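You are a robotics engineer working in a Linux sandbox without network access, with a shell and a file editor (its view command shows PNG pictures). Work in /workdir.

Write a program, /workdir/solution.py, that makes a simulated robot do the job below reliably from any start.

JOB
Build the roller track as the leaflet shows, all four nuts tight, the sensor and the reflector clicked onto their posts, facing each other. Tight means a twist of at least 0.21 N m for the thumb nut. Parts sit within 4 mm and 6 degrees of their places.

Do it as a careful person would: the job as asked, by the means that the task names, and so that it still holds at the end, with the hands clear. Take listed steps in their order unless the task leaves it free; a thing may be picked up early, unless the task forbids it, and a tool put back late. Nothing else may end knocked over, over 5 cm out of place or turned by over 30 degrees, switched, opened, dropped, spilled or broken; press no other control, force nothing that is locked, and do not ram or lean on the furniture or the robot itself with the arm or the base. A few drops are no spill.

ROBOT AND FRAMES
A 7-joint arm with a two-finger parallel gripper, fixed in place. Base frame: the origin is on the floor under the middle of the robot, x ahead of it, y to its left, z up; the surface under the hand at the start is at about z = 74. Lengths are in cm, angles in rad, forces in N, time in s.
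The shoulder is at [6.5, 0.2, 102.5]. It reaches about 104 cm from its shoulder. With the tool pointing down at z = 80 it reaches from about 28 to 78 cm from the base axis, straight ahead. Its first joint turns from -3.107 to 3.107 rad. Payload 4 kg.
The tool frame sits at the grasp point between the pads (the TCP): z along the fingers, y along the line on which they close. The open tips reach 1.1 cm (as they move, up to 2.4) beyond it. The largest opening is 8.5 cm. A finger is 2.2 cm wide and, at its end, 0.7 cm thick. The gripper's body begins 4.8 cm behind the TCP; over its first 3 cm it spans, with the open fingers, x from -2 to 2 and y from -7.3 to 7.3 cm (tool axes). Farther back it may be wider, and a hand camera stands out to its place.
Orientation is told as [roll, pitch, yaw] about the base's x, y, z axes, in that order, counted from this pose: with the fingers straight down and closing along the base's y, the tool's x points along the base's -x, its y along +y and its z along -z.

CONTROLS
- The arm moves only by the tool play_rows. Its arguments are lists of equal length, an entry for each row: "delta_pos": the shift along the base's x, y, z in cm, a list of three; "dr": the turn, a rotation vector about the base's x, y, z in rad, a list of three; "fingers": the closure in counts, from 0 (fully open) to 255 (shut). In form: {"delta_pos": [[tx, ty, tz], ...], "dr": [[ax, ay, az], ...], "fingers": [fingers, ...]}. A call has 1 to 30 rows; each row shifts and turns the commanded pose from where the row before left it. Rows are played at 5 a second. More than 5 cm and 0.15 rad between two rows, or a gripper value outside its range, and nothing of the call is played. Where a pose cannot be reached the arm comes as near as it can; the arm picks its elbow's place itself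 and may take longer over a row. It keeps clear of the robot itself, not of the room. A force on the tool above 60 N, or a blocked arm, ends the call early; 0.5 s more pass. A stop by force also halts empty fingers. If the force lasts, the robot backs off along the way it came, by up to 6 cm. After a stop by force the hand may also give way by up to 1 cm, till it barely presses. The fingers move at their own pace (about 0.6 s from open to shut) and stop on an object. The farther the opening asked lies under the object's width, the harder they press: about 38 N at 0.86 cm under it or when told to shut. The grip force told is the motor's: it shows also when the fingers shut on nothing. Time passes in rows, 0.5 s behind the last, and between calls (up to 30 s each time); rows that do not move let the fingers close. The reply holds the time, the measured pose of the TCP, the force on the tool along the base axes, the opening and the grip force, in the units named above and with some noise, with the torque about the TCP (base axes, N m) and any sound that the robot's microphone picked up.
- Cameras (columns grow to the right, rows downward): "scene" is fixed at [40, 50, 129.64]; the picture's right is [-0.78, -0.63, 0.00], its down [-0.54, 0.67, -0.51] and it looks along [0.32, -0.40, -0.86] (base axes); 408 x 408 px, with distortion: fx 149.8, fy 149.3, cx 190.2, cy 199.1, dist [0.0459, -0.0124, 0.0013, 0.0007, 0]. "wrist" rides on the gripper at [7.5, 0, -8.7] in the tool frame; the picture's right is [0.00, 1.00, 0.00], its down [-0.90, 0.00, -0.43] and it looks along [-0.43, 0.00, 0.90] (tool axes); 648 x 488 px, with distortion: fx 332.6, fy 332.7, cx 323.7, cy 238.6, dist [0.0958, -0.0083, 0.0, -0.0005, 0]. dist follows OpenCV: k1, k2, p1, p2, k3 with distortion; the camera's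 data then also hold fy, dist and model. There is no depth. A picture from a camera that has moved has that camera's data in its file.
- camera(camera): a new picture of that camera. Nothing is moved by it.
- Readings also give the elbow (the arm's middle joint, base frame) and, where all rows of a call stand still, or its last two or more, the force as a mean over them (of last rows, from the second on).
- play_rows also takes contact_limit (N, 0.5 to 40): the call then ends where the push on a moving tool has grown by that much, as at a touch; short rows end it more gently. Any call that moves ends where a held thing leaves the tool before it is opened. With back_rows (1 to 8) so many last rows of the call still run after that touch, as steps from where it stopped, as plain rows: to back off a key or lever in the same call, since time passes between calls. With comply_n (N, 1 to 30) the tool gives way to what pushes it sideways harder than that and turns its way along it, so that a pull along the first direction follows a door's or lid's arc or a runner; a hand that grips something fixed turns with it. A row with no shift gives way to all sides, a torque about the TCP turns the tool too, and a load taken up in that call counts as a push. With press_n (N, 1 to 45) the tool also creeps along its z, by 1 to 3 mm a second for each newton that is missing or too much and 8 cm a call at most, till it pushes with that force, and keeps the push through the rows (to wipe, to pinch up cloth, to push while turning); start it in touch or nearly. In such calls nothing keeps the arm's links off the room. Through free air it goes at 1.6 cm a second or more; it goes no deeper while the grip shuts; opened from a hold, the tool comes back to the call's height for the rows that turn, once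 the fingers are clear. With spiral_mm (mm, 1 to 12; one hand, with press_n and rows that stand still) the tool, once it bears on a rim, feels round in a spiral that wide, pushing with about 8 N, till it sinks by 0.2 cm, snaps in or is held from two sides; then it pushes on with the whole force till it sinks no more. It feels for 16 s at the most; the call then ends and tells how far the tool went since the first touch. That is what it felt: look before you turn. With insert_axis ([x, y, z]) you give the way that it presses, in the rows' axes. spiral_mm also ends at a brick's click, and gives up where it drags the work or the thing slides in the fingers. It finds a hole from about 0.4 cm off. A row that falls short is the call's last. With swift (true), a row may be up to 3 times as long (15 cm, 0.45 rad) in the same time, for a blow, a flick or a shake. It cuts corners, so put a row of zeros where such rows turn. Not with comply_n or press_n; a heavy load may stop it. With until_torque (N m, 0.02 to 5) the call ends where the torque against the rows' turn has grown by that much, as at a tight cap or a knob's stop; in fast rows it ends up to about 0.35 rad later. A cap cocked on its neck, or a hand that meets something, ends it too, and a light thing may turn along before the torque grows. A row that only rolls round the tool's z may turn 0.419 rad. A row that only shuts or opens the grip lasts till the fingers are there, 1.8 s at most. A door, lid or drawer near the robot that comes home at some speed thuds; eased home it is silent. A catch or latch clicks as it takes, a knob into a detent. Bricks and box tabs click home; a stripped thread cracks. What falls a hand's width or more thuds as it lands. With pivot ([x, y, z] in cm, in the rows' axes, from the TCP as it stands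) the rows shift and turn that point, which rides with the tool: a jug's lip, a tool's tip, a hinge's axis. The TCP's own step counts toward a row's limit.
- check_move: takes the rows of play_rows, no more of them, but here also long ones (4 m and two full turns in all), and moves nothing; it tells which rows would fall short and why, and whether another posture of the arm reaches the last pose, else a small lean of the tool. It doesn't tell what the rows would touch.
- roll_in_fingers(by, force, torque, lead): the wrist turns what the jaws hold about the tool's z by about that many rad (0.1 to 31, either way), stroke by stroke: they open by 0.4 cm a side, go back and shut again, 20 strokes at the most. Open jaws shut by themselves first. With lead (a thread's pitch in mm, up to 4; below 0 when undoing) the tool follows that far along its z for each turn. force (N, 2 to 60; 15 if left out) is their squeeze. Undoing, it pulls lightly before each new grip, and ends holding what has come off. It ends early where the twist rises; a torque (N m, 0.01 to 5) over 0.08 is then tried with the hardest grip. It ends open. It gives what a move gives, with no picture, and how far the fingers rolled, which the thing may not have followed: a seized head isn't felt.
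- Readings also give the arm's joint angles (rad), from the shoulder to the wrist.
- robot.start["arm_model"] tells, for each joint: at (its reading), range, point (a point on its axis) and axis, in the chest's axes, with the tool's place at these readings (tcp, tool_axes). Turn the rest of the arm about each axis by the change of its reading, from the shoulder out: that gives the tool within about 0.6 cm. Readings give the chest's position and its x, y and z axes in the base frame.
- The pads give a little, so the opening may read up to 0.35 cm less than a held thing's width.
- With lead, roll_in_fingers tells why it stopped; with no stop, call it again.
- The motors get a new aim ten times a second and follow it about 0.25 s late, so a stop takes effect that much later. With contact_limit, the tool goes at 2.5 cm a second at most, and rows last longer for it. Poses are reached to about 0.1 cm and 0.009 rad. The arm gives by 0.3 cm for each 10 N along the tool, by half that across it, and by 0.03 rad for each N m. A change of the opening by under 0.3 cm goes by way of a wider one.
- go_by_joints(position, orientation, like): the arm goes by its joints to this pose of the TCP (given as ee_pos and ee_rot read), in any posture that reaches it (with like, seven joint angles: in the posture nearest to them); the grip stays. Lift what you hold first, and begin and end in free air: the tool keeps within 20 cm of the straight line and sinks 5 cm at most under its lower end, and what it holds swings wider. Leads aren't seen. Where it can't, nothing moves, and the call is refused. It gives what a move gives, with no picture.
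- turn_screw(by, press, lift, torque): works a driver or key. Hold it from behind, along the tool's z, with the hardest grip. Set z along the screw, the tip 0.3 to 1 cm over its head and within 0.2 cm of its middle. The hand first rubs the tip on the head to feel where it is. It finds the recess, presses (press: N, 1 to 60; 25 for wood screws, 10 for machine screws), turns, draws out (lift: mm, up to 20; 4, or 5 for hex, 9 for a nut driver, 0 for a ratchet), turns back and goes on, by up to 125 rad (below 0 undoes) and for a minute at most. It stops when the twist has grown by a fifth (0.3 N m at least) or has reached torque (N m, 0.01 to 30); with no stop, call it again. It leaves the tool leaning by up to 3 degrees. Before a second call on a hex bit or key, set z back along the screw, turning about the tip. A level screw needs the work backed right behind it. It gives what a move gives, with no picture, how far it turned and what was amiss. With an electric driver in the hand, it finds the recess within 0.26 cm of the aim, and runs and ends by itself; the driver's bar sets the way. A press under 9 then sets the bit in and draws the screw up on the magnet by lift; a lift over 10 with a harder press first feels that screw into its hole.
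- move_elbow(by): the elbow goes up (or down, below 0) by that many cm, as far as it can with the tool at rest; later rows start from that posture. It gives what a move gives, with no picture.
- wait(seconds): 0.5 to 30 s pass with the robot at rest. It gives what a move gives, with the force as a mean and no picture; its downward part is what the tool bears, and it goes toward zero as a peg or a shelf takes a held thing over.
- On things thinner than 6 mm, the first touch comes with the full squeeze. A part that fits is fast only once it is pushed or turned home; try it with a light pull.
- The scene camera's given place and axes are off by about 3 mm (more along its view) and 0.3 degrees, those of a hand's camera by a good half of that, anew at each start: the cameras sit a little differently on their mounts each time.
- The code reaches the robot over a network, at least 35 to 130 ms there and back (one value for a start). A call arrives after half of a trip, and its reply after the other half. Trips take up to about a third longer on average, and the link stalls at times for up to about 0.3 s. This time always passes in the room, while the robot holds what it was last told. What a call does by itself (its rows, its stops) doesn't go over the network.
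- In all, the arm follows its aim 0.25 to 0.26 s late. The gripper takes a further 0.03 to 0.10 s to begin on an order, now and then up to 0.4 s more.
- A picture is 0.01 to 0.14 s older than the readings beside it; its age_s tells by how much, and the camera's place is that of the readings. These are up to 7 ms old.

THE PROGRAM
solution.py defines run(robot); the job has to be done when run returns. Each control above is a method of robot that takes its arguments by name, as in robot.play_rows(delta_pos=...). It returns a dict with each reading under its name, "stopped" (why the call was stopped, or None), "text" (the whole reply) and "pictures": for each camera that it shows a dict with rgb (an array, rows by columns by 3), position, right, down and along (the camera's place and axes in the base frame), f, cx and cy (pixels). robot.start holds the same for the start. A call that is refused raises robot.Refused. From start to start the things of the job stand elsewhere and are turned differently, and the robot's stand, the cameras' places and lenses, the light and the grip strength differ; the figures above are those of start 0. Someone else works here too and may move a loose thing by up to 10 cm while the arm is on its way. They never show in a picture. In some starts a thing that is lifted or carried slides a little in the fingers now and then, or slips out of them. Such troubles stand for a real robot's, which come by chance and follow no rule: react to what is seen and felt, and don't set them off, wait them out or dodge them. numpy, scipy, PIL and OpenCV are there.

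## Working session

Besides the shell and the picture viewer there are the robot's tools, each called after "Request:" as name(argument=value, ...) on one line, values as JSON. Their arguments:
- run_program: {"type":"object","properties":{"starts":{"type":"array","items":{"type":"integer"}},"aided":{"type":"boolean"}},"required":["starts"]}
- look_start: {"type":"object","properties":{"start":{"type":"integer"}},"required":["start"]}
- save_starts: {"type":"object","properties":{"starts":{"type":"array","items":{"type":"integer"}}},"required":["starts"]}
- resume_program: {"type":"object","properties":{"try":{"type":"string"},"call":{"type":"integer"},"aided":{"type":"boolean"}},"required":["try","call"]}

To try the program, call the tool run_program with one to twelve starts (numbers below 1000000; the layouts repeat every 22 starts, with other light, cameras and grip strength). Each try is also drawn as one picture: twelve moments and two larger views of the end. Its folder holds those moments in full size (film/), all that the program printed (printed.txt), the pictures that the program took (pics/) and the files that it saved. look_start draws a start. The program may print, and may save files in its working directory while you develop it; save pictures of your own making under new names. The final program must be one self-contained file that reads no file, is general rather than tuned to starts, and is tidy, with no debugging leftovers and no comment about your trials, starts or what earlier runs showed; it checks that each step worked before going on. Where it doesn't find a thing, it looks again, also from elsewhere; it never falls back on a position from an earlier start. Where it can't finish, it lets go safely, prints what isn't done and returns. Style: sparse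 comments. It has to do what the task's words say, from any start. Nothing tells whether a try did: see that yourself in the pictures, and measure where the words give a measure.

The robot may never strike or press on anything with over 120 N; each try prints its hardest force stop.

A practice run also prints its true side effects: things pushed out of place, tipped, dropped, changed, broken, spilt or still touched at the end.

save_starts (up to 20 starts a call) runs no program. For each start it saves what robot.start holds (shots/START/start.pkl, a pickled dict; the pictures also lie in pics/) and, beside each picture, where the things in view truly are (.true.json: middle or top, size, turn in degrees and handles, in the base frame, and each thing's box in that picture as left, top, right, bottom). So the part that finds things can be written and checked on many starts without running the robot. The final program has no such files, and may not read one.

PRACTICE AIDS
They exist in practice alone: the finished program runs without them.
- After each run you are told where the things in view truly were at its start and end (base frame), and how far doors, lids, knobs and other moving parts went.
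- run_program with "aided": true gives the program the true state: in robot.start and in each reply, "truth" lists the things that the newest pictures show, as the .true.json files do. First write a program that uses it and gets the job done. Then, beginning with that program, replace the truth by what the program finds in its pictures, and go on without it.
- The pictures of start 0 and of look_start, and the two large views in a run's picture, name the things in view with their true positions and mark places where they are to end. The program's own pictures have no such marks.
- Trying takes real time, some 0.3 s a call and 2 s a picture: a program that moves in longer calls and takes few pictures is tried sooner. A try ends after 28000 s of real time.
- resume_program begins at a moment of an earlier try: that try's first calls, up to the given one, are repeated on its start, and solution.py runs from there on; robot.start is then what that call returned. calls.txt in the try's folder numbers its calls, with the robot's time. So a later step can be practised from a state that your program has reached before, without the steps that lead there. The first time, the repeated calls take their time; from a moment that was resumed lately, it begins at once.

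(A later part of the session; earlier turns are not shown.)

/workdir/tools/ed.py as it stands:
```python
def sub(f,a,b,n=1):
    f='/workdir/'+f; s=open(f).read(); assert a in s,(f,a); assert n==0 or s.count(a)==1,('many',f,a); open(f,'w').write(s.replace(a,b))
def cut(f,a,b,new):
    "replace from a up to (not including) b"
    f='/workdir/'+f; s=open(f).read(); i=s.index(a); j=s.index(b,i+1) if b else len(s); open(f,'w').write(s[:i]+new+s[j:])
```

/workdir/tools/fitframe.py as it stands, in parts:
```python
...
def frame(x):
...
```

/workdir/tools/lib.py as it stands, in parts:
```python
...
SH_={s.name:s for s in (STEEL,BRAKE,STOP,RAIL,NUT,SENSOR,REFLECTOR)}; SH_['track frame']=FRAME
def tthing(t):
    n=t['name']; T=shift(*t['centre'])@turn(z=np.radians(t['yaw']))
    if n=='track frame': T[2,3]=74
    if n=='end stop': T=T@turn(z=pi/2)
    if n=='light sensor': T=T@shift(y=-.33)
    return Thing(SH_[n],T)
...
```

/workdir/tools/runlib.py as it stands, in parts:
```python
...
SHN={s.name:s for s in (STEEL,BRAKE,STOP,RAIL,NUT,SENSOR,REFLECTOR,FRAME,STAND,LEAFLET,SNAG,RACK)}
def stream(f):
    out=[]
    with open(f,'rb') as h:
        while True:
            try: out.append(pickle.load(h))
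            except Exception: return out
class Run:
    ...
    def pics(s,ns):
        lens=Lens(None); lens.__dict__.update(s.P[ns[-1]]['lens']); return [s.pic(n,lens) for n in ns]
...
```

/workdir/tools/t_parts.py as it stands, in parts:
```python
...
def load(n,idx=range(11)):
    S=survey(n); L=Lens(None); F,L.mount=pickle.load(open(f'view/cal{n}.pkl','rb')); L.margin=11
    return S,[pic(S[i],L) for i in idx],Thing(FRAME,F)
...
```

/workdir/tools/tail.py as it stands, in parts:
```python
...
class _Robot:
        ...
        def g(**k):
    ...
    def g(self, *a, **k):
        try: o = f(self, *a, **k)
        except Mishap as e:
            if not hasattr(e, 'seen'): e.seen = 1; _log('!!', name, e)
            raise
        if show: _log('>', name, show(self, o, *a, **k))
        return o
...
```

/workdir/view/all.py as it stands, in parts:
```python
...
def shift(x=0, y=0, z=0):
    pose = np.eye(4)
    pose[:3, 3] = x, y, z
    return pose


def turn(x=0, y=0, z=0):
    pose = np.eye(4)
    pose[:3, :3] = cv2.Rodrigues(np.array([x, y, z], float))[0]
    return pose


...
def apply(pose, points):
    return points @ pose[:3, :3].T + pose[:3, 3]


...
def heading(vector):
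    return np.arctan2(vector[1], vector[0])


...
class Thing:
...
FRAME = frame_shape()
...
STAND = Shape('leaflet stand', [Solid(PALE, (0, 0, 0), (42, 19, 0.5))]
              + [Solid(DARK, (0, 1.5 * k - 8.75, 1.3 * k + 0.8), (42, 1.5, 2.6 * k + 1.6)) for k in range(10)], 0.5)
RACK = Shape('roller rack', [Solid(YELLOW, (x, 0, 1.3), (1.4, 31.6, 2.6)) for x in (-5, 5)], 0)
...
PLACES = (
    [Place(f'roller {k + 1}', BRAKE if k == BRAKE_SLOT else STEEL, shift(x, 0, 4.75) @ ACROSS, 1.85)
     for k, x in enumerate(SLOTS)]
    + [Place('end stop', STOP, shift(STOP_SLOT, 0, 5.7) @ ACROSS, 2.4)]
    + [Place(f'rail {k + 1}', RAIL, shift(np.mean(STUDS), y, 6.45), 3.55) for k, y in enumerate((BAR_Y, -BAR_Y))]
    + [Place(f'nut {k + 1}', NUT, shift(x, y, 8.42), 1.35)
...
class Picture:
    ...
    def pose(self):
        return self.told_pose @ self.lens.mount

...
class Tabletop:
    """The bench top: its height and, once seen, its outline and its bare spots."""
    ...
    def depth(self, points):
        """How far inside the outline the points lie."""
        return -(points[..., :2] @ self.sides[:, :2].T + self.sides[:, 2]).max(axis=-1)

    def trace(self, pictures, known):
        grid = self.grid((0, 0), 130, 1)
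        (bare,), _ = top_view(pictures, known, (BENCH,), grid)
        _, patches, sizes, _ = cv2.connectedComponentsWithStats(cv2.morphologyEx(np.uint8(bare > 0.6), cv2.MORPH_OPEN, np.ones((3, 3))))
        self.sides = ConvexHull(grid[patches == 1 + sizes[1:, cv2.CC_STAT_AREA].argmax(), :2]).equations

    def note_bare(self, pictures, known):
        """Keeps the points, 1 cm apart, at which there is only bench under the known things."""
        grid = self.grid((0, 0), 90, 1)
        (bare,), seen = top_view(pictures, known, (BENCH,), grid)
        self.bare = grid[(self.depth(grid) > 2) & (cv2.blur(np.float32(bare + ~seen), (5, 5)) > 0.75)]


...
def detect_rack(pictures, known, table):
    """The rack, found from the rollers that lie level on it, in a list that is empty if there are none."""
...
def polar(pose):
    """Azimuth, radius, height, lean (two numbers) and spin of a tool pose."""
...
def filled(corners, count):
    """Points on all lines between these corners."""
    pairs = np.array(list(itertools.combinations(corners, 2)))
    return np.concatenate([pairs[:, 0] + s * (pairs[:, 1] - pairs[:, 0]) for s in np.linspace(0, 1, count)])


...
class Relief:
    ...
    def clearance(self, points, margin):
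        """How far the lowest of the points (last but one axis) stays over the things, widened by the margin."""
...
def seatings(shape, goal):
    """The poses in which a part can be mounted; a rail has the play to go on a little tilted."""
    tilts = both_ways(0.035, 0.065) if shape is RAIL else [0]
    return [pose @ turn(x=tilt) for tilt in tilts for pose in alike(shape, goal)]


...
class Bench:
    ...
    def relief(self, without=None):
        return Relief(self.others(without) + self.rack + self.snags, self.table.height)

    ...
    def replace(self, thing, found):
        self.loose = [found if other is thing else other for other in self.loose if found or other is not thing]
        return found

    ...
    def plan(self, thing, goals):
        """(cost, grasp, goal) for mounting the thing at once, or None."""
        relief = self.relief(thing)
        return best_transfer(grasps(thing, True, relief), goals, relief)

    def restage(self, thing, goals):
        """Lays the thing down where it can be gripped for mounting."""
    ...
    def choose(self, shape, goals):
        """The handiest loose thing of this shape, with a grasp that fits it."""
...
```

View /workdir/view/v.png

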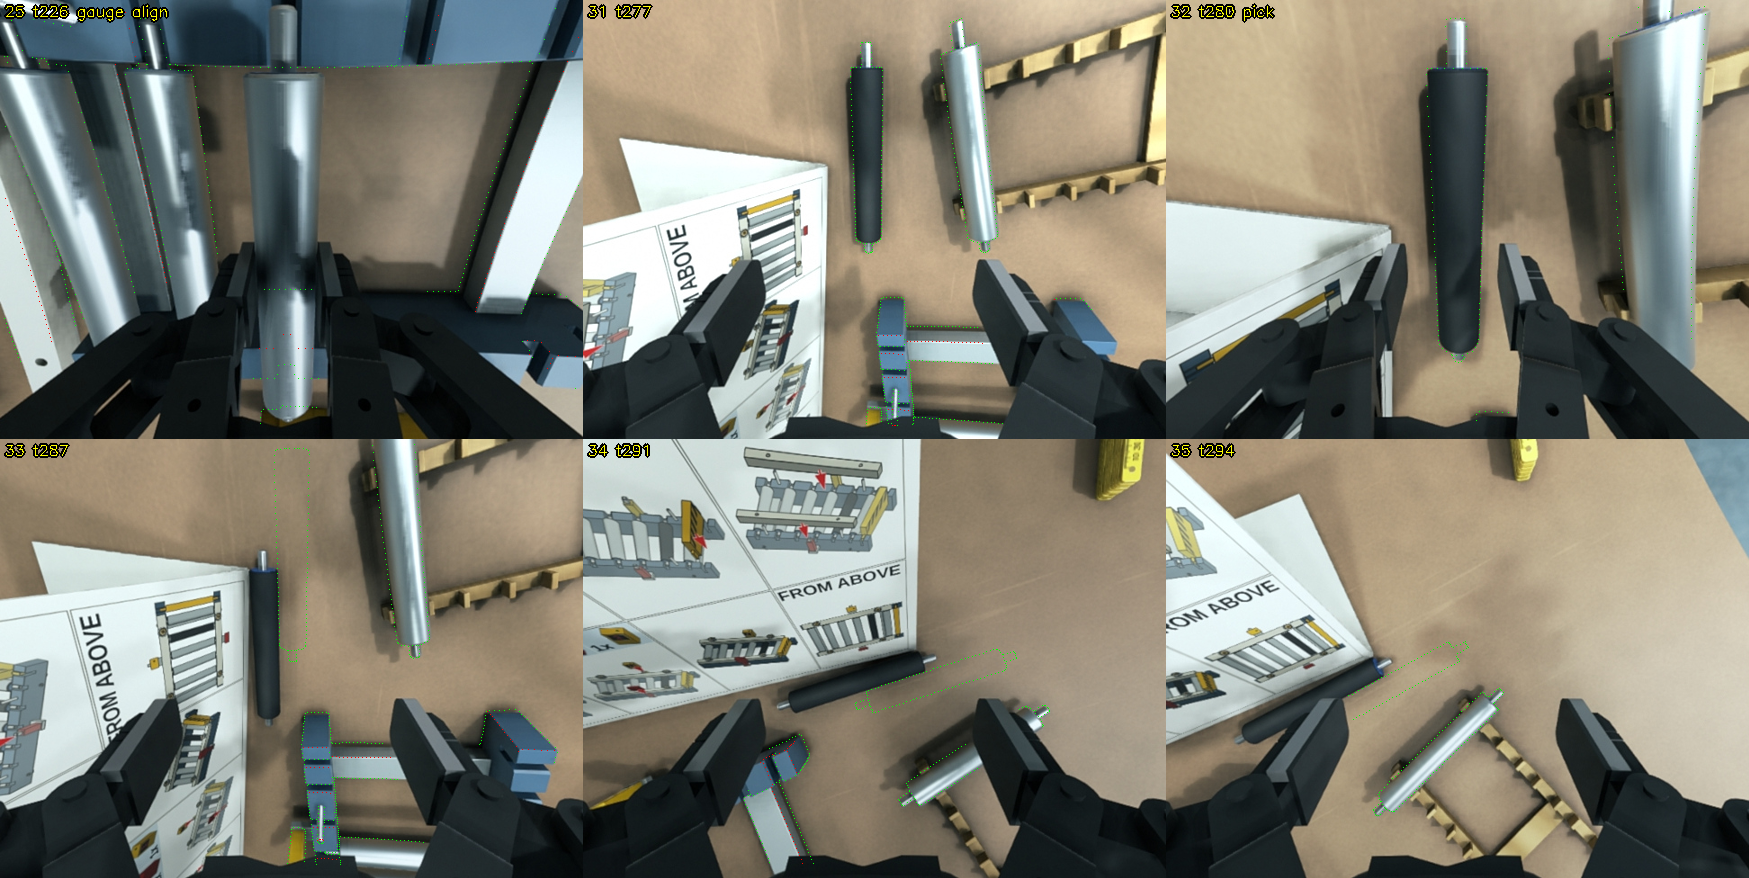

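```bash
cd /workdir/tools; cat t_plan.py; cat t_moved.py; cat data.py; OMP_NUM_THREADS=1 python t_moved.py "01[5-7]*" | tail -40
```

```text
from lib import *
from base1 import ik
def layout(s):
    t=[json.load(open(f'shots/{s}/pics/000_{c}.true.json'))['things'] for c in('scene','wrist')]
    return [tthing(x) for x in max(t,key=len) if x['name'] in SH_]
def goals(F):
    P=F.pose; q=turn(z=pi/2)
    G=[(BRAKE if k==4 else STEEL,P@shift(x,0,4.75)@q) for k,x in enumerate(SLOTS)]+[(STOP,P@shift(STOP_SLOT,0,5.7)@q)]
    G+=[(RAIL,P@shift(-1.4,y,6.45)) for y in(9,-9)]+[(NUT,P@shift(x,y,8.42)) for y in(9,-9) for x in STUDS]
    return G+[(REFLECTOR,P@shift(.6,-12.4,8.9)),(SENSOR,P@shift(.6,12.4,8.9))]
if __name__=='__main__':
  p=from_polar(.3,60,90,.3,-.2,2.); print(polar(p).round(2),joints(p[None]).round(2),ik(p[:3,3],p[:3,:3])[0].round(2))
  for n in eval(sys.argv[1]):
    T=layout(n); F=[t for t in T if t.shape is FRAME][0]; loose=[t for t in T if t is not F]; built=[F]; o=''; t0=time.time()
    for sh,g in goals(F):
        res=[]
        for t in loose:
            if t.shape is sh:
                R=Relief(built+[u for u in loose if u is not t],74); G=grasps(t,True,R); b=best_transfer(G,seatings(sh,g),R)
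                res.append((b[0] if b else 99,t,b,R))
        if not res: o+=' --'; built.append(Thing(sh,g)); continue
        c,t,b,R=min(res,key=lambda r:r[0])
        if b: o+=' %s%.1f'%(sh.name.split()[-1][:2],c)
        else:
            G=grasps(t,False,R); o+=' [%s r%.0f %s]'%(sh.name.split()[-1][:3],polar(t.pose)[1],'%.1f'%G[0].cost if G else 'NONE')
        loose.remove(t); built.append(Thing(sh,g))
    print(n,'%.0fs'%(time.time()-t0),o,flush=True)
# things that appear at new resting places (not by the robot's hand)
from runlib import *
for d in sorted(sum((glob.glob('/workdir/runs/'+a) for a in sys.argv[1].split(',')),[])):
    P=stream(d+'/pics.pkl'); s=int(d.split('start')[-1])%22
    t0=max([json.load(open(f'/workdir/shots/{s}/pics/000_{c}.true.json'))['things'] for c in('scene','wrist')],key=len)
    seen=[(t['name'],np.array(t['centre'])) for t in t0]; F=[t for t in t0 if t['name']=='track frame'][0]; out=[]
    puts=[np.array(eval(l.split('put_down')[1])) for l in open(d+'/log.txt') if '> put_down' in l]
    for n,r in enumerate(P):
        for t in r['truth'] or []:
            c=np.array(t['centre'])
            if r['width']<3.2 and norm(c-r['data']['position'])<18: continue
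            if t['name']!='track frame' and t['tilt']<3 and c[2]>78 and norm((c-F['centre'])[:2])<19: continue
            if any(a==t['name'] and norm(c-b)<.6 for a,b in seen) or any(norm(c-p)<1 for p in puts): continue
            if 'roller' in t['name'] and abs(c[2]-78.8)<.2: continue
            seen.append((t['name'],c)); out.append('%s@%.0fs %s yaw %.0f tilt %.0f'%(t['name'],r['t'],t['centre'],t['yaw'],t['tilt']))
    print(os.path.basename(d),'; '.join(out))
import pickle,glob,os
def survey(n):
    for d in ('011','012','013','014'):
        f=f'/workdir/runs/{d}_start{n}/shots.pkl'
        if os.path.exists(f): return pickle.load(open(f,'rb'))
015_start0 
015_start13 roller track leaflet@33s [99.8, -1.4, 87.3] yaw -104 tilt 0; roller rest@33s [63.4, -33.3, 75.2] yaw -99 tilt 0; folding rule@240s [108.0, -57.5, 75.7] yaw -20 tilt 0
015_start14 
015_start19 roller track leaflet@24s [89.9, 11.8, 87.3] yaw -91 tilt 0; roller rest@34s [54.2, -35.0, 75.2] yaw -81 tilt 0; folding rule@248s [98.0, -57.5, 75.7] yaw -20 tilt 0; steel roller@335s [72.4, -38.9, 75.3] yaw 60 tilt 7; ear defenders@549s [98.0, 57.5, 78.1] yaw -80 tilt 0
015_start2 steel roller@113s [31.5, -15.1, 75.3] yaw 89 tilt 7
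015_start21 light sensor@1477s [47.2, 56.3, 76.1] yaw 88 tilt 0
015_start3 roller track leaflet@33s [96.7, 9.4, 87.3] yaw -92 tilt 0; roller rest@42s [65.5, -26.0, 75.2] yaw -96 tilt 0; folding rule@178s [103.0, -52.5, 75.7] yaw -20 tilt 0; ear defenders@927s [103.0, 62.5, 78.1] yaw -80 tilt 0
015_start4 roller track leaflet@33s [92.7, 5.4, 87.3] yaw -91 tilt 0; roller rest@33s [59.7, -32.5, 75.2] yaw -91 tilt 0; folding rule@192s [103.0, -57.5, 75.7] yaw -20 tilt 0
015_start6 
015_start7 
015_start8 
015_start9 roller rest@25s [50.4, -29.3, 75.2] yaw -103 tilt 0; roller track leaflet@98s [86.2, 10.4, 87.3] yaw -74 tilt 0; ear defenders@507s [93.0, 62.5, 78.1] yaw -80 tilt 0; light sensor@1575s [47.0, 43.8, 76.1] yaw 72 tilt 0
  File "/workdir/tools/t_moved.py", line 4, in <module>
    P=stream(d+'/pics.pkl'); s=int(d.split('start')[-1])%22
  File "/workdir/tools/runlib.py", line 5, in stream
    with open(f,'rb') as h:
         ~~~~^^^^^^^^
FileNotFoundError: [Errno 2] No such file or directory: '/workdir/runs/016_start21/pics.pkl'
```

```bash
cd /workdir/tools; OMP_NUM_THREADS=1 python t_moved.py "017*" | sed -E 's/(roller track leaflet|roller rest|folding rule|ear defenders)@[^;]*;? ?//g'; cd ..; for s in 0 2 4 7 10 11 12 13 14 15 16 17; do echo "-- $s"; grep -v "^$" runs/017_start$s/printed.txt | cut -c1-200 | head -12; done; ls runs/017_start11
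```

```text
017_start0 
017_start10 guide rail@414s [43.9, -33.0, 75.1] yaw -42 tilt 0
017_start11 brake roller@287s [76.9, -22.1, 75.2] yaw -91 tilt 15
017_start12 
017_start13 steel roller@344s [88.0, -38.5, 75.3] yaw 101 tilt 127
017_start14 
017_start15 
017_start16 
017_start17 thumb nut@724s [39.9, 60.4, 74.9] yaw 73 tilt 0
017_start2 
017_start4 steel roller@342s [57.5, -43.2, 75.3] yaw -48 tilt 123; 
017_start7 
-- 0
roller 1: the steel roller slipped out of the fingers
The roller track is built.
-- 2
The roller track is built.
-- 4
roller 6: the steel roller is not where it was
The roller track is built.
-- 7
The roller track is built.
-- 10
rail 2: the guide rail slipped out of the fingers
The roller track is built.
-- 11
roller 5: something is in the way of the fingers at the brake roller
roller 5: no way was found to grip the brake roller
roller 5: no way was found to grip the brake roller
roller 5: no way was found to grip the brake roller
roller 5: no way was found to grip the brake roller
roller 5: no way was found to grip the brake roller
roller 5: no way was found to grip the brake roller
roller 5: no way was found to grip the brake roller
gave up on roller 5
Not done: roller 5, roller 6, end stop, rail 1, rail 2, nut 1, nut 2, nut 3, nut 4, reflector, sensor
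-- 12
The roller track is built.
-- 13
roller 6: the fingers missed the steel roller
roller 6: no way was found to grip the steel roller
roller 6: no way was found to grip the steel roller
roller 6: no way was found to grip the steel roller
roller 6: no way was found to grip the steel roller
roller 6: no way was found to grip the steel roller
roller 6: no way was found to grip the steel roller
roller 6: no way was found to grip the steel roller
gave up on roller 6
Not done: roller 6, end stop, rail 1, rail 2, nut 1, nut 2, nut 3, nut 4, reflector, sensor
-- 14
The roller track is built.
-- 15
The roller track is built.
-- 16
The roller track is built.
-- 17
nut 2: the thumb nut is not where it was
The roller track is built.
calls.txt
film
film.png
fits.pkl
log.txt
pics
pics.pkl
printed.txt
solution.py
```

```bash
cd /workdir/tools; cat > layouts.py <<'E'
# builds view/layouts.pkl: per layout, the things known after the first survey, the rack and the bench outline
from runlib import *
out={}
for d in sorted(glob.glob('/workdir/runs/01[457]_start*')):
    if not os.path.exists(d+'/pics.pkl'): continue
    s=int(d.split('start')[-1])%22; P=stream(d+'/pics.pkl')
    k=[n for n,r in enumerate(P) if len(r['known'])>12]
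    if not k or not P[0]['truth']: continue
    known=P[k[0]]['known']; T={}
    for r in P[:k[0]+3]:
        for t in r['truth']: T[(t['name'],tuple(np.round(t['centre'][:2])))]=t
    things=[tthing(t) for t in T.values() if t['name'] in SH_ and t['name']!='track frame']
    rest=[t for t in T.values() if t['name']=='roller rest']
    L=[(a,b) for a,b in known if a in('frame','leaflet stand')]+[(t.shape.name,t.pose) for t in things]
    if rest: L.append(('roller rack',shift(*rest[0]['centre'][:2],74)@turn(z=np.radians(rest[0]['yaw']))))
    R=Run(os.path.basename(d)); pics=R.pics(list(range(k[0]-8,k[0]))); tb=Tabletop(74.); kn=R.things([x for x in L if x[0]!='roller rack'])
    tb.trace(pics,[t for t in kn if t.shape in(FRAME,STAND)]); tb.note_bare(pics,kn)
    out[s]=dict(things=L,sides=tb.sides,bare=tb.bare); print(s,len(L),len(tb.bare),flush=True)
pickle.dump(out,open('/workdir/view/layouts.pkl','wb'))
E
OMP_NUM_THREADS=1 python layouts.py | tr '\n' ';'
```

```text
1 17 6535;5 19 6270;13 20 5775;14 18 6929;19 19 6790;2 18 7576;21 18 6622;3 19 6232;4 19 6229;6 18 7482;7 19 7399;8 18 6631;9 19 7513;0 17 7473;10 18 7888;11 18 6833;12 18 7377;13 20 5770;14 18 6922;15 18 7452;16 19 7334;17 18 7380;2 18 7589;4 19 6244;7 18 7374;
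```

```bash
cd /workdir/tools; cat > /tmp/q.py <<'E'
import sys; sys.path.insert(0,'/workdir/tools')
from runlib import *
out=pickle.load(open('/workdir/view/layouts.pkl','rb'))
for s,d in sorted(out.items()):
    L=[]
    for a,b in d['things']:
        if not any(a==c and norm(b[:3,3]-e[:3,3])<2 for c,e in L): L.append((a,b))
    d['things']=L
    from collections import Counter
    print(s,len(L),{k:v for k,v in Counter(a for a,b in L).items() if v!={'steel roller':5,'guide rail':2,'thumb nut':4}.get(k,1)}, 'roller rack' in [a for a,b in L])
pickle.dump(out,open('/workdir/view/layouts.pkl','wb'))
E
OMP_NUM_THREADS=1 python /tmp/q.py
cat > t_mover.py <<'E'
# t_mover.py LAYOUTS N : moves the part about to be fetched to random free spots, and asks the planner
from runlib import *
LAY=pickle.load(open('/workdir/view/layouts.pkl','rb'))
class Fake(Job):
    def __init__(s,d):
        T=[Thing(SHN[a],b) for a,b in d['things']]
        s.frame=[t for t in T if t.shape is FRAME][0]; s.stand=[t for t in T if t.shape is STAND]; s.rack=[t for t in T if t.shape is RACK]
        s.loose=[t for t in T if t.shape not in(FRAME,STAND,RACK)]; s.built=[]; s.snags=[]; s.held=None
        s.table=Tabletop(74.); s.table.sides=d['sides']; s.table.bare=d['bare']; s.log=[]
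    def pick(s,t,g): s.log.append(('pick',g.cost))
    def put_down(s,p): s.log.append(('put',p))
def footprint(t,grow=0):
    P=[]
    for so in t.shape.bulk:
        h=so.half+grow; P.append(so.centre*(1,1,0)+filled(h*[(1,1,0),(1,-1,0),(-1,-1,0),(-1,1,0)],30))
    return apply(t.pose,np.vstack(P))
def moved(J,t,rng,gap):
    R=J.relief(t)
    for _ in range(200):
        r=rng.uniform(3,10); a=rng.uniform(0,2*pi); rest=-t.shape.corners[:,2].min()
        p=shift(t.place[0]+r*np.cos(a),t.place[1]+r*np.sin(a),74+rest)@turn(z=heading(t.pose[:,0])+rng.uniform(-.5,.5))
        u=Thing(t.shape,p); f=footprint(u); f[:,2]=74
        F=J.frame; loc=apply(inv(F.pose),f)
        if R.clearance(f,gap)>0 and J.table.depth(f).min()>0 and not ((abs(loc[:,0])<16.4)&(abs(loc[:,1])<10)).any(): return u
if __name__=='__main__':
  rng=np.random.default_rng(int(sys.argv[3]) if len(sys.argv)>3 else 0); tot={}; bad=[]
  for n in eval(sys.argv[1]):
    if n not in LAY: continue
    J=Fake(LAY[n]); o=''
    for place in PLACES:
        goals=seatings(place.shape,J.frame.pose@place.pose)
        try: t,_=J.choose(place.shape,goals)
        except Mishap: J.built.append(place); continue
        for k in range(int(sys.argv[2])):
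            u=moved(J,t,rng,.4)
            if u is None: continue
            J.replace(t,u); J.log=[]
            if J.plan(u,goals): res='direct'
            else:
                try: J.restage(u,goals); res='restage'
                except Mishap: res='NONE'; o+=' [%s r%.0f]'%(place.name,polar(u.pose)[1]); bad.append((n,PLACES.index(place),u.pose,[(x.shape.name,x.pose) for x in J.loose if x is not u]))
            J.replace(u,t); key=place.shape.name; tot.setdefault(key,{}).setdefault(res,0); tot[key][res]+=1
        J.replace(t,None); J.built.append(place)
    print(n,o,flush=True)
  print(tot); pickle.dump(bad,open('/workdir/view/bad%s.pkl'%sys.argv[3],'wb'))
E
(OMP_NUM_THREADS=1 timeout 560 python t_mover.py "range(0,22,2)" 4 0 > /tmp/m0.txt 2>&1 &  OMP_NUM_THREADS=1 timeout 560 python t_mover.py "range(1,22,2)" 4 1 > /tmp/m1.txt 2>&1; wait); cat /tmp/m0.txt /tmp/m1.txt
```

```text
0 17 {} False
1 17 {} False
2 18 {'steel roller': 6} False
3 19 {'steel roller': 6} True
4 19 {'steel roller': 6} True
5 19 {'steel roller': 6} True
6 18 {'steel roller': 6} False
7 18 {'steel roller': 6} False
8 18 {'steel roller': 6} False
9 19 {'steel roller': 6} True
10 18 {'steel roller': 6} False
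11 18 {'steel roller': 6} False
12 18 {'steel roller': 6} False
13 19 {'steel roller': 6} True
14 18 {'steel roller': 6} False
15 18 {'steel roller': 6} False
16 19 {'steel roller': 6} True
17 18 {'steel roller': 6} False
19 19 {'steel roller': 6} True
21 18 {'steel roller': 6} False
0 
2 
4 
6 
8  [roller 1 r69]
10  [roller 4 r72] [roller 4 r72]
12 
14  [nut 4 r86]
16 
{'steel roller': {'direct': 136, 'NONE': 3, 'restage': 2}, 'brake roller': {'direct': 26, 'restage': 2}, 'end stop': {'direct': 36}, 'guide rail': {'direct': 67, 'restage': 5}, 'thumb nut': {'direct': 118, 'restage': 25, 'NONE': 1}, 'reflector': {'restage': 6, 'direct': 30}, 'light sensor': {'direct': 29, 'restage': 7}}
1 
3 
5  [nut 4 r77]
7  [roller 1 r60]
9 
11 
13 
15  [roller 1 r52] [roller 3 r60]
17 
19  [roller 1 r50]
21 
{'steel roller': {'direct': 132, 'restage': 1, 'NONE': 4}, 'brake roller': {'direct': 28}, 'end stop': {'direct': 44}, 'guide rail': {'direct': 83, 'restage': 5}, 'thumb nut': {'direct': 135, 'restage': 40, 'NONE': 1}, 'reflector': {'direct': 34, 'restage': 10}, 'light sensor': {'direct': 37, 'restage': 7}}
```

```bash
cd /workdir/tools; cat > /tmp/q.py <<'E'
import sys; sys.path.insert(0,'/workdir/tools')
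from runlib import *
out=pickle.load(open('/workdir/view/layouts.pkl','rb'))
for s in (0,2,3,11,13):
    print(s,[(a[:5],b[:3,3].round(1).tolist()) for a,b in out[s]['things'] if 'roller' in a])
for s in range(22):
    t=[json.load(open(f'/workdir/shots/{s}/pics/000_{c}.true.json'))['things'] for c in('scene','wrist')]
    from collections import Counter
    print(s,dict(Counter(x['name'] for x in max(t,key=len))))
E
OMP_NUM_THREADS=1 python /tmp/q.py | cut -c1-330; OMP_NUM_THREADS=1 python runlib.py 017_start11 "[7,8,13,14]" 1 2 known
```

```text
0 [('steel', [30.8, -4.7, 75.2]), ('steel', [40.9, -24.6, 76.4]), ('steel', [51.9, -25.9, 76.4]), ('steel', [62.0, -34.2, 76.3]), ('brake', [46.4, -25.2, 76.4]), ('steel', [70.0, -12.3, 75.3])]
2 [('steel', [32.4, -22.6, 75.2]), ('steel', [41.6, -31.1, 76.4]), ('steel', [52.4, -33.2, 76.4]), ('steel', [57.8, -34.3, 76.4]), ('brake', [47.0, -32.1, 76.4]), ('steel', [72.0, -38.6, 75.2]), ('steel', [58.0, 14.9, 82.3])]
3 [('steel', [51.8, -24.5, 76.4]), ('steel', [57.3, -25.1, 76.4]), ('steel', [68.2, -26.3, 76.4]), ('steel', [73.7, -26.9, 76.4]), ('brake', [62.7, -25.7, 76.4]), ('steel', [85.8, -30.1, 75.2]), ('steel', [62.7, -8.0, 82.3]), ('rolle', [65.5, -26.0, 74.0])]
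11 [('steel', [39.2, -38.3, 76.4]), ('steel', [44.5, -36.9, 76.4]), ('steel', [55.1, -34.1, 76.4]), ('steel', [60.4, -32.7, 76.4]), ('brake', [74.3, -30.0, 75.2]), ('steel', [65.8, -31.3, 76.4]), ('steel', [59.9, 15.2, 82.5])]
13 [('steel', [49.8, -31.2, 76.4]), ('steel', [55.2, -32.0, 76.4]), ('steel', [66.1, -33.7, 76.4]), ('steel', [71.5, -34.6, 76.4]), ('brake', [60.6, -32.9, 76.4]), ('steel', [84.7, -39.1, 75.2]), ('steel', [69.6, 15.8, 82.3]), ('rolle', [63.4, -33.3, 74.0])]
0 {'track frame': 1, 'steel roller': 5, 'brake roller': 1, 'guide rail': 2, 'end stop': 1, 'thumb nut': 4, 'light sensor': 1, 'reflector': 1}
1 {'track frame': 1, 'steel roller': 5, 'brake roller': 1, 'guide rail': 2, 'end stop': 1, 'thumb nut': 4, 'light sensor': 1, 'reflector': 1}
2 {'track frame': 1, 'steel roller': 5, 'brake roller': 1, 'guide rail': 2, 'end stop': 1, 'thumb nut': 4, 'light sensor': 1, 'reflector': 1}
3 {'track frame': 1, 'steel roller': 5, 'brake roller': 1, 'guide rail': 2, 'end stop': 1, 'thumb nut': 4, 'light sensor': 1, 'reflector': 1}
4 {'track frame': 1, 'steel roller': 5, 'brake roller': 1, 'guide rail': 2, 'end stop': 1, 'thumb nut': 4, 'light sensor': 1, 'reflector': 1}
5 {'track frame': 1, 'steel roller': 5, 'brake roller': 1, 'guide rail': 2, 'end stop': 1, 'thumb nut': 4, 'light sensor': 1, 'reflector': 1}
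6 {'track frame': 1, 'steel roller': 5, 'brake roller': 1, 'guide rail': 2, 'end stop': 1, 'thumb nut': 4, 'light sensor': 1, 'reflector': 1}
7 {'track frame': 1, 'steel roller': 5, 'brake roller': 1, 'guide rail': 2, 'end stop': 1, 'thumb nut': 4, 'light sensor': 1, 'reflector': 1}
8 {'track frame': 1, 'steel roller': 5, 'brake roller': 1, 'guide rail': 2, 'end stop': 1, 'thumb nut': 4, 'light sensor': 1, 'reflector': 1}
9 {'track frame': 1, 'steel roller': 5, 'brake roller': 1, 'guide rail': 2, 'end stop': 1, 'thumb nut': 4, 'light sensor': 1, 'reflector': 1}
10 {'track frame': 1, 'steel roller': 5, 'brake roller': 1, 'guide rail': 2, 'end stop': 1, 'thumb nut': 4, 'light sensor': 1, 'reflector': 1}
11 {'track frame': 1, 'steel roller': 5, 'brake roller': 1, 'guide rail': 2, 'end stop': 1, 'thumb nut': 4, 'light sensor': 1, 'reflector': 1}
12 {'track frame': 1, 'steel roller': 5, 'brake roller': 1, 'guide rail': 2, 'end stop': 1, 'thumb nut': 4, 'light sensor': 1, 'reflector': 1}
13 {'track frame': 1, 'steel roller': 5, 'brake roller': 1, 'guide rail': 2, 'end stop': 1, 'thumb nut': 4, 'light sensor': 1, 'reflector': 1}
14 {'track frame': 1, 'steel roller': 5, 'brake roller': 1, 'guide rail': 2, 'end stop': 1, 'thumb nut': 4, 'light sensor': 1, 'reflector': 1}
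15 {'track frame': 1, 'steel roller': 5, 'brake roller': 1, 'guide rail': 2, 'end stop': 1, 'thumb nut': 4, 'light sensor': 1, 'reflector': 1}
16 {'track frame': 1, 'steel roller': 5, 'brake roller': 1, 'guide rail': 2, 'end stop': 1, 'thumb nut': 4, 'light sensor': 1, 'reflector': 1}
17 {'track frame': 1, 'steel roller': 5, 'brake roller': 1, 'guide rail': 2, 'end stop': 1, 'thumb nut': 4, 'light sensor': 1, 'reflector': 1}
18 {'track frame': 1, 'steel roller': 5, 'brake roller': 1, 'guide rail': 2, 'end stop': 1, 'thumb nut': 4, 'light sensor': 1, 'reflector': 1}
19 {'track frame': 1, 'steel roller': 5, 'brake roller': 1, 'guide rail': 2, 'end stop': 1, 'thumb nut': 4, 'light sensor': 1, 'reflector': 1}
20 {'track frame': 1, 'steel roller': 5, 'brake roller': 1, 'guide rail': 2, 'end stop': 1, 'thumb nut': 4, 'light sensor': 1, 'reflector': 1}
21 {'track frame': 1, 'steel roller': 5, 'brake roller': 1, 'guide rail': 2, 'end stop': 1, 'thumb nut': 4, 'light sensor': 1, 'reflector': 1}
```

View /workdir/view/v.png

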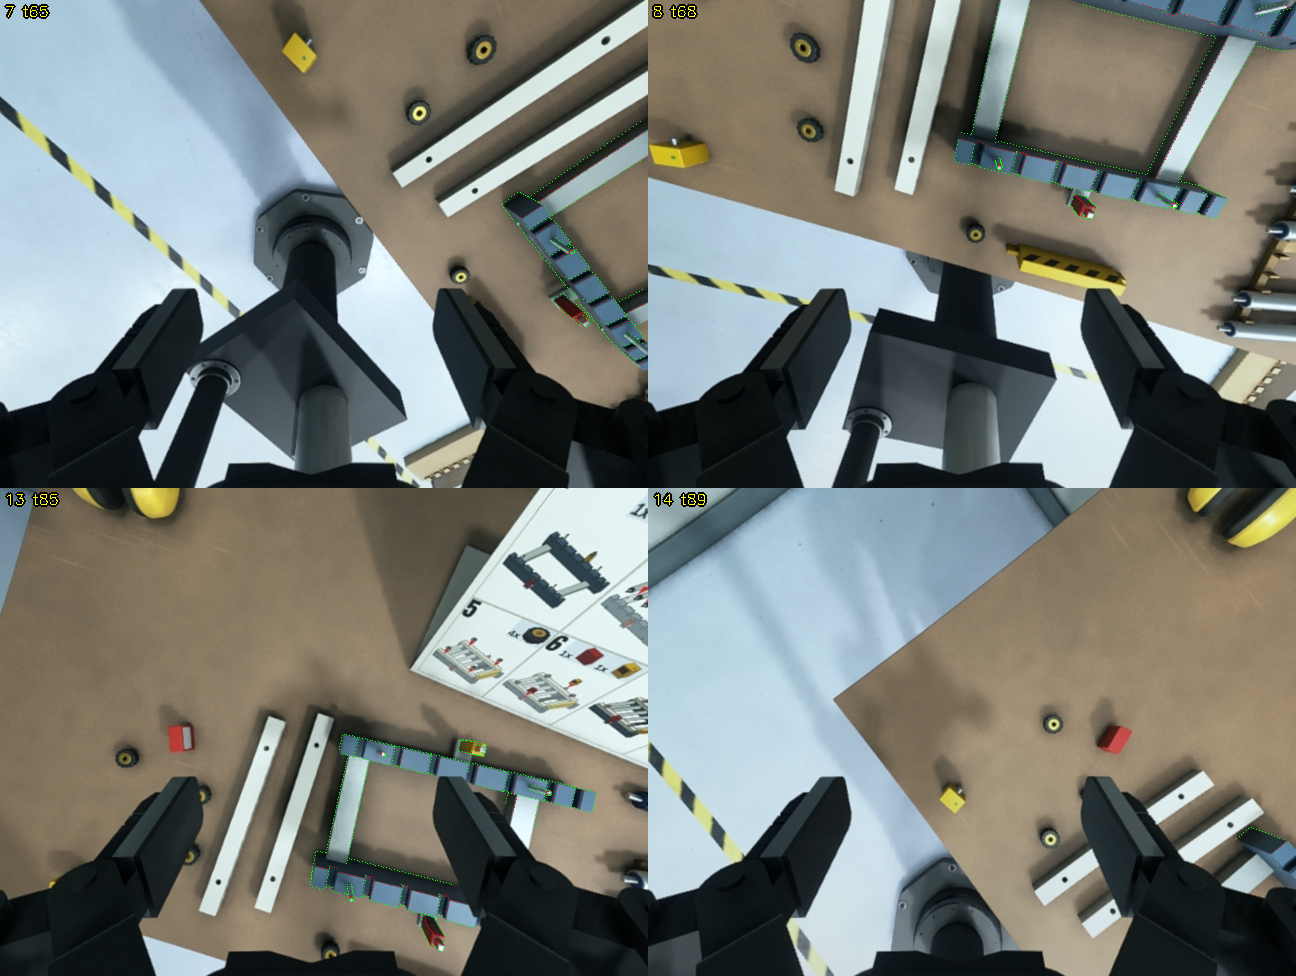

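```bash
cd /workdir/tools; python - <<'E'
from ed import *
sub('tools/layouts.py',"things=[tthing(t) for t in T.values() if t['name'] in SH_ and t['name']!='track frame']",
"""t0=max([json.load(open(f'/workdir/shots/{s}/pics/000_{c}.true.json'))['things'] for c in('scene','wrist')],key=len)
    things=[tthing(t) for t in t0 if t['name'] in SH_ and t['name']!='track frame']""")
sub('tools/layouts.py',"    out[s]=dict(","    if not rest: L+=[('roller rack',t.pose) for t in detect_rack(pics,kn,tb)]\n    out[s]=dict(")
E
OMP_NUM_THREADS=1 python layouts.py | tr '\n' ';'
(OMP_NUM_THREADS=1 timeout 560 python t_mover.py "range(0,22,2)" 8 0 > /tmp/m0.txt 2>&1 &  OMP_NUM_THREADS=1 timeout 560 python t_mover.py "range(1,22,2)" 8 1 > /tmp/m1.txt 2>&1; wait); cat /tmp/m0.txt /tmp/m1.txt
```

```text
1 18 6535;5 18 6270;13 18 5766;14 18 6929;19 18 6790;2 18 7576;21 18 6622;3 18 6235;4 18 6229;6 18 7478;7 18 7404;8 18 6631;9 18 7513;0 18 7473;10 18 7888;11 18 6831;12 18 7382;13 18 5770;14 18 6922;15 18 7452;16 18 7332;17 18 7380;2 18 7589;4 18 6244;7 18 7374;0  [roller 6 r33]
2 
4  [roller 6 r91]
6 
8  [roller 4 r74]
10 
12  [roller 3 r72]
14 
16  [rail 1 r51]
{'steel roller': {'direct': 163, 'NONE': 4, 'restage': 13}, 'end stop': {'direct': 72}, 'guide rail': {'direct': 128, 'restage': 15, 'NONE': 1}, 'thumb nut': {'direct': 249, 'restage': 39}, 'reflector': {'direct': 61, 'restage': 11}, 'light sensor': {'direct': 60, 'restage': 12}, 'brake roller': {'direct': 7, 'restage': 1}}
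1 
3  [roller 6 r91] [roller 6 r93]
5 
7 
9 
11 
13  [roller 6 r92] [roller 6 r95] [roller 6 r93] [roller 6 r94] [roller 6 r88] [rail 1 r78] [rail 1 r80] [rail 1 r80]
15 
17 
19  [sensor r63]
21 
{'steel roller': {'direct': 132, 'NONE': 7, 'restage': 33}, 'end stop': {'direct': 88}, 'guide rail': {'direct': 163, 'restage': 10, 'NONE': 3}, 'thumb nut': {'direct': 261, 'restage': 91}, 'reflector': {'direct': 72, 'restage': 16}, 'light sensor': {'direct': 68, 'restage': 19, 'NONE': 1}, 'brake roller': {'direct': 15, 'restage': 1}}
```

```bash
cd /workdir; grep -l "slipped\|thud" runs/01[4-7]*/log.txt; for f in $(grep -l "slipped\|thud" runs/01[57]*/log.txt); do echo "== $f"; n=$(grep -n "slipped\|thud" $f | head -1 | cut -d: -f1); sed -n "$((n-7)),$((n+3))p" $f | cut -c1-250; done; grep -n -B12 -A14 "put_down" runs/015_start3/log.txt | grep -v "play_rows" | head -30 | cut -c1-220
```

```text
runs/015_start21/log.txt
runs/017_start0/log.txt
runs/017_start10/log.txt
== runs/015_start21/log.txt
 1460.8   fit pick light sensor pic [78] q 0.69 [43.49, 62.23, 76.1] moved [-0.02, -0.04, 0.0] [0.0, 0.0, -0.007] err [0.09, 0.09, -0.0] yaw 116.0 tilt 0
 1461.8    .377 play_rows [0.01, 0.29, 0.1, 1]  [43.38, 62.25, 81.45] F [-0.4, -0.6, 0.6] Mz 0.01 w 4.54 j3/7 -0.475 2.475  
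 1464.5    .378 play_rows [0.07, -0.04, -3.0, 10] {'contact_limit': 4.0} [43.61, 62.3, 78.43] F [0.5, 0.0, 0.0] Mz 0.02 w 4.54 j3/7 -0.473 2.454  
 1465.2    .379 play_rows [-0.16, -0.09, 0.02, 1]  [43.43, 62.2, 78.5] F [-0.4, -0.8, -0.1] Mz -0.02 w 4.54 j3/7 -0.473 2.454  
 1466.4    .380 play_rows [0.0, 0.0, 0.0, 1]  [43.45, 62.22, 78.37] F [-0.4, 0.3, 0.5] Mz -0.02 w 3.0 j3/7 -0.473 2.456  
 1467.8    .381 play_rows [0.0, 0.0, 3.0, 3]  [43.45, 62.23, 81.38] F [0.4, -0.9, 0.1] Mz -0.01 w 3.0 j3/7 -0.473 2.471  
 1467.8 > pick cost 1.7 opening 4.5 hold [0.03, -0.0, 2.27] [72.59, 78.45, -0.02, -0.03, 2.57]
 1471.5    .382 play_rows [14.37, -22.31, 6.3, 30]  [49.77, 52.48, 87.79] F [1.5, 0.0, -0.6] Mz 0.0 w 0.0 j3/7 -0.408 1.808 stopped in row 16: the held thing left the tool; the commanded pose is now the measured one {'heard': 'thud'}
 1471.5 !! travel the light sensor slipped out of the fingers
 1473.1    .383 play_rows [0.0, 0.0, 4.0, 5]  [49.63, 52.65, 91.83] F [-0.4, 0.1, -0.2] Mz -0.05 w 0.0 j3/7 -0.41 1.831  
 1476.7    .384 play_rows [-7.1, 8.39, -1.63, 11]  [42.41, 60.88, 90.24] F [0.2, -0.7, -0.3] Mz -0.03 w 8.53 j3/7 -0.456 2.478  
== runs/017_start0/log.txt
  132.6   pic 16
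  132.6   fit pick steel roller pic [16] q 0.67 [70.16, -12.41, 75.25] moved [0.02, 0.0, -0.0] [0.0, 0.0, 0.001] err [-0.04, -0.01, 0.05] yaw -91.0 tilt 0
  133.6    .36 play_rows [0.39, -0.12, -0.4, 1]  [70.24, -12.45, 79.66] F [-0.7, 0.0, 0.0] Mz 0.0 w 4.06 j3/7 0.232 -1.279  
  136.2    .37 play_rows [-0.08, 0.04, -2.97, 10] {'contact_limit': 4.0} [70.22, -12.38, 76.3] F [-0.9, -0.1, 0.7] Mz 0.02 w 4.06 j3/7 0.223 -1.265  
  137.0    .38 play_rows [-0.06, -0.03, 0.39, 1]  [70.2, -12.37, 76.68] F [-0.5, 0.1, -0.4] Mz 0.0 w 4.06 j3/7 0.225 -1.269  
  138.2    .39 play_rows [0.0, 0.0, 0.0, 1]  [70.2, -12.4, 76.71] F [0.4, 0.1, 0.2] Mz -0.04 w 2.51 j3/7 0.225 -1.269  
  139.4    .40 play_rows [0.0, 0.0, 3.0, 3]  [70.15, -12.31, 79.72] F [-0.5, -0.1, -0.1] Mz 0.02 w 0.41 j3/7 0.23 -1.274  
  139.4 !! pick the steel roller slipped out of the fingers
  140.4    .41 play_rows [0.0, 0.0, 4.0, 5]  [70.26, -12.39, 80.33] F [0.0, -0.1, 1.1] Mz -0.03 w 0.01 j3/7 0.232 -1.274 stopped in row 3: the held thing left the tool; the commanded pose is now the measured one 
  147.3    .42 play_rows [-29.39, -12.1, 13.07, 19]  [40.92, -24.27, 93.47] F [0.6, 0.0, 0.9] Mz 0.0 w 8.52 j3/7 0.319 -0.948  
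  147.3   pic 17
== runs/017_start10/log.txt
  402.4   fit pick guide rail pic [50] q 0.91 [43.35, -32.44, 75.1] moved [0.1, -0.02, -0.0] [0.0, 0.0, 0.001] err [-0.05, 0.06, -0.0] yaw -41.0 tilt 0
  403.4    .191 play_rows [-0.25, 0.12, -0.01, 1]  [45.94, -34.59, 79.47] F [0.5, 0.3, 0.0] Mz -0.03 w 3.88 j3/7 -0.274 -0.236  
  405.3    .192 play_rows [-0.04, -0.06, -1.97, 7] {'contact_limit': 4.0} [45.84, -34.62, 77.56] F [-0.6, 0.1, -0.6] Mz -0.02 w 3.88 j3/7 -0.258 -0.248  
  406.3    .193 play_rows [0.0, 0.0, 0.0, 1]  [45.84, -34.63, 77.56] F [-0.8, 0.3, -0.1] Mz 0.01 w 2.4 j3/7 -0.258 -0.248  
  407.4    .194 play_rows [0.0, 0.0, 3.0, 3]  [45.81, -34.58, 80.62] F [-0.2, -0.4, -1.0] Mz 0.0 w 2.4 j3/7 -0.272 -0.232  
  407.4 > pick cost 1.8 opening 3.9 hold [-3.46, -0.0, 2.26] [52.94, 77.5, -0.0, -0.06, -0.0]
  409.3    .195 play_rows [-18.99, -5.47, 7.64, 24]  [43.57, -35.85, 88.01] F [-0.7, -2.5, -0.3] Mz -0.01 w 0.0 j3/7 -0.374 0.0 stopped in row 7: the held thing left the tool; the commanded pose is now the measured one 
  409.3 !! travel the guide rail slipped out of the fingers
  410.9    .196 play_rows [0.0, 0.0, 4.0, 5]  [43.69, -35.65, 92.08] F [-0.8, 0.4, 0.0] Mz 0.02 w 0.0 j3/7 -0.386 0.021  
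  413.6    .197 play_rows [3.84, -0.42, 3.57, 7]  [47.56, -36.21, 95.34] F [-0.4, 0.4, -0.3] Mz 0.04 w 8.52 j3/7 -0.319 -0.129  
  413.6   pic 51
203-  301.5 > pick cost 6.7 opening 4.0 hold [-0.06, -0.0, 2.12] [84.52, 77.19, -0.06, -0.4, 1.27]
205-  307.2   pic 37
206-  307.2   fit gauge steel roller pic [37] q 0.53 [60.11, -40.13, 77.79] moved [0.04, 0.02, -0.07] [-0.0, 0.01, 0.003] err [0.01, -0.03, -0.11] yaw -27.0 tilt 23
211:  313.6 > put_down [60.0, -40.0, 75.25]
213-  316.9   pic 38
215-  319.5   pic 39
216-  319.5 > inspect steel roller q0.52 [59.87, -40.07, 75.27] yaw 153 err [0.07, 0.03, 0.07] yaw -27.0 tilt 30
218-  324.8   pic 40
219-  324.8   fit pick steel roller pic [40] q 0.38 [59.69, -40.01, 75.26] moved [0.18, 0.03, -0.0] [0.0, -0.0, -0.002] err [-0.11, 0.09, 0.06] yaw -27.0 tilt 30
225-  331.6 > pick cost 0.4 opening 4.0 hold [-0.06, 0.0, 1.47] [67.12, 76.71, 0.0, -0.01, 0.17]
--
437-  932.5 > pick cost 1.5 opening 4.3 hold [-0.07, -0.0, 2.01] [76.03, 76.77, -0.01, -0.15, -0.03]
439-  934.8   pic 66
440-  934.8   fit gauge thumb nut pic [66] q 0.56 [51.93, 49.8, 77.24] moved [-0.11, -0.1, -0.09] [0.004, 0.007, -0.0] err [-0.07, -0.1, -0.16] yaw 15.0 tilt 2
445:  940.9 > put_down [52.0, 50.0, 74.88]
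447-  944.4   pic 67
448-  944.4 > inspect thumb nut q0.68 [52.1, 49.99, 74.87] yaw 3 err [0.0, -0.01, -0.03] yaw 16.0 tilt 0
450-  947.9   pic 68
451-  947.9   fit pick thumb nut pic [68] q 0.49 [52.14, 49.99, 74.87] moved [0.03, -0.0, -0.0] [0.0, 0.0, -0.0] err [0.04, -0.01, -0.03] yaw 16.0 tilt 0
456-  953.3 > pick cost 0.0 opening 4.3 hold [0.01, -0.0, 1.91] [68.0, 76.8, -0.0, -0.0, 0.02]
458-  958.4   pic 69
459-  958.4   fit gauge thumb nut pic [69] q 0.59 [72.0, -6.52, 85.5] moved [-0.05, -0.04, 0.02] [-0.009, -0.003, 0.0] err [0.0, -0.02, -0.0] yaw -38.0 tilt 0
--
498- 1180.2 > pick cost 3.7 opening 4.3 hold [-0.01, -0.0, 2.19] [84.19, 76.94, -0.04, -0.4, -0.11]
500- 1183.2   pic 73
501- 1183.2   fit gauge thumb nut pic [73] q 0.68 [62.07, 37.79, 77.2] moved [-0.05, -0.02, -0.12] [0.004, 0.002, 0.0] err [-0.03, -0.01, -0.1] yaw -142.0 tilt 1
506: 1189.1 > put_down [62.0, 38.0, 74.88]
508- 1192.7   pic 74
509- 1192.7 > inspect thumb nut q0.71 [61.93, 38.18, 74.87] yaw 3 err [0.03, -0.02, -0.03] yaw -142.0 tilt 0
511- 1196.1   pic 75
```

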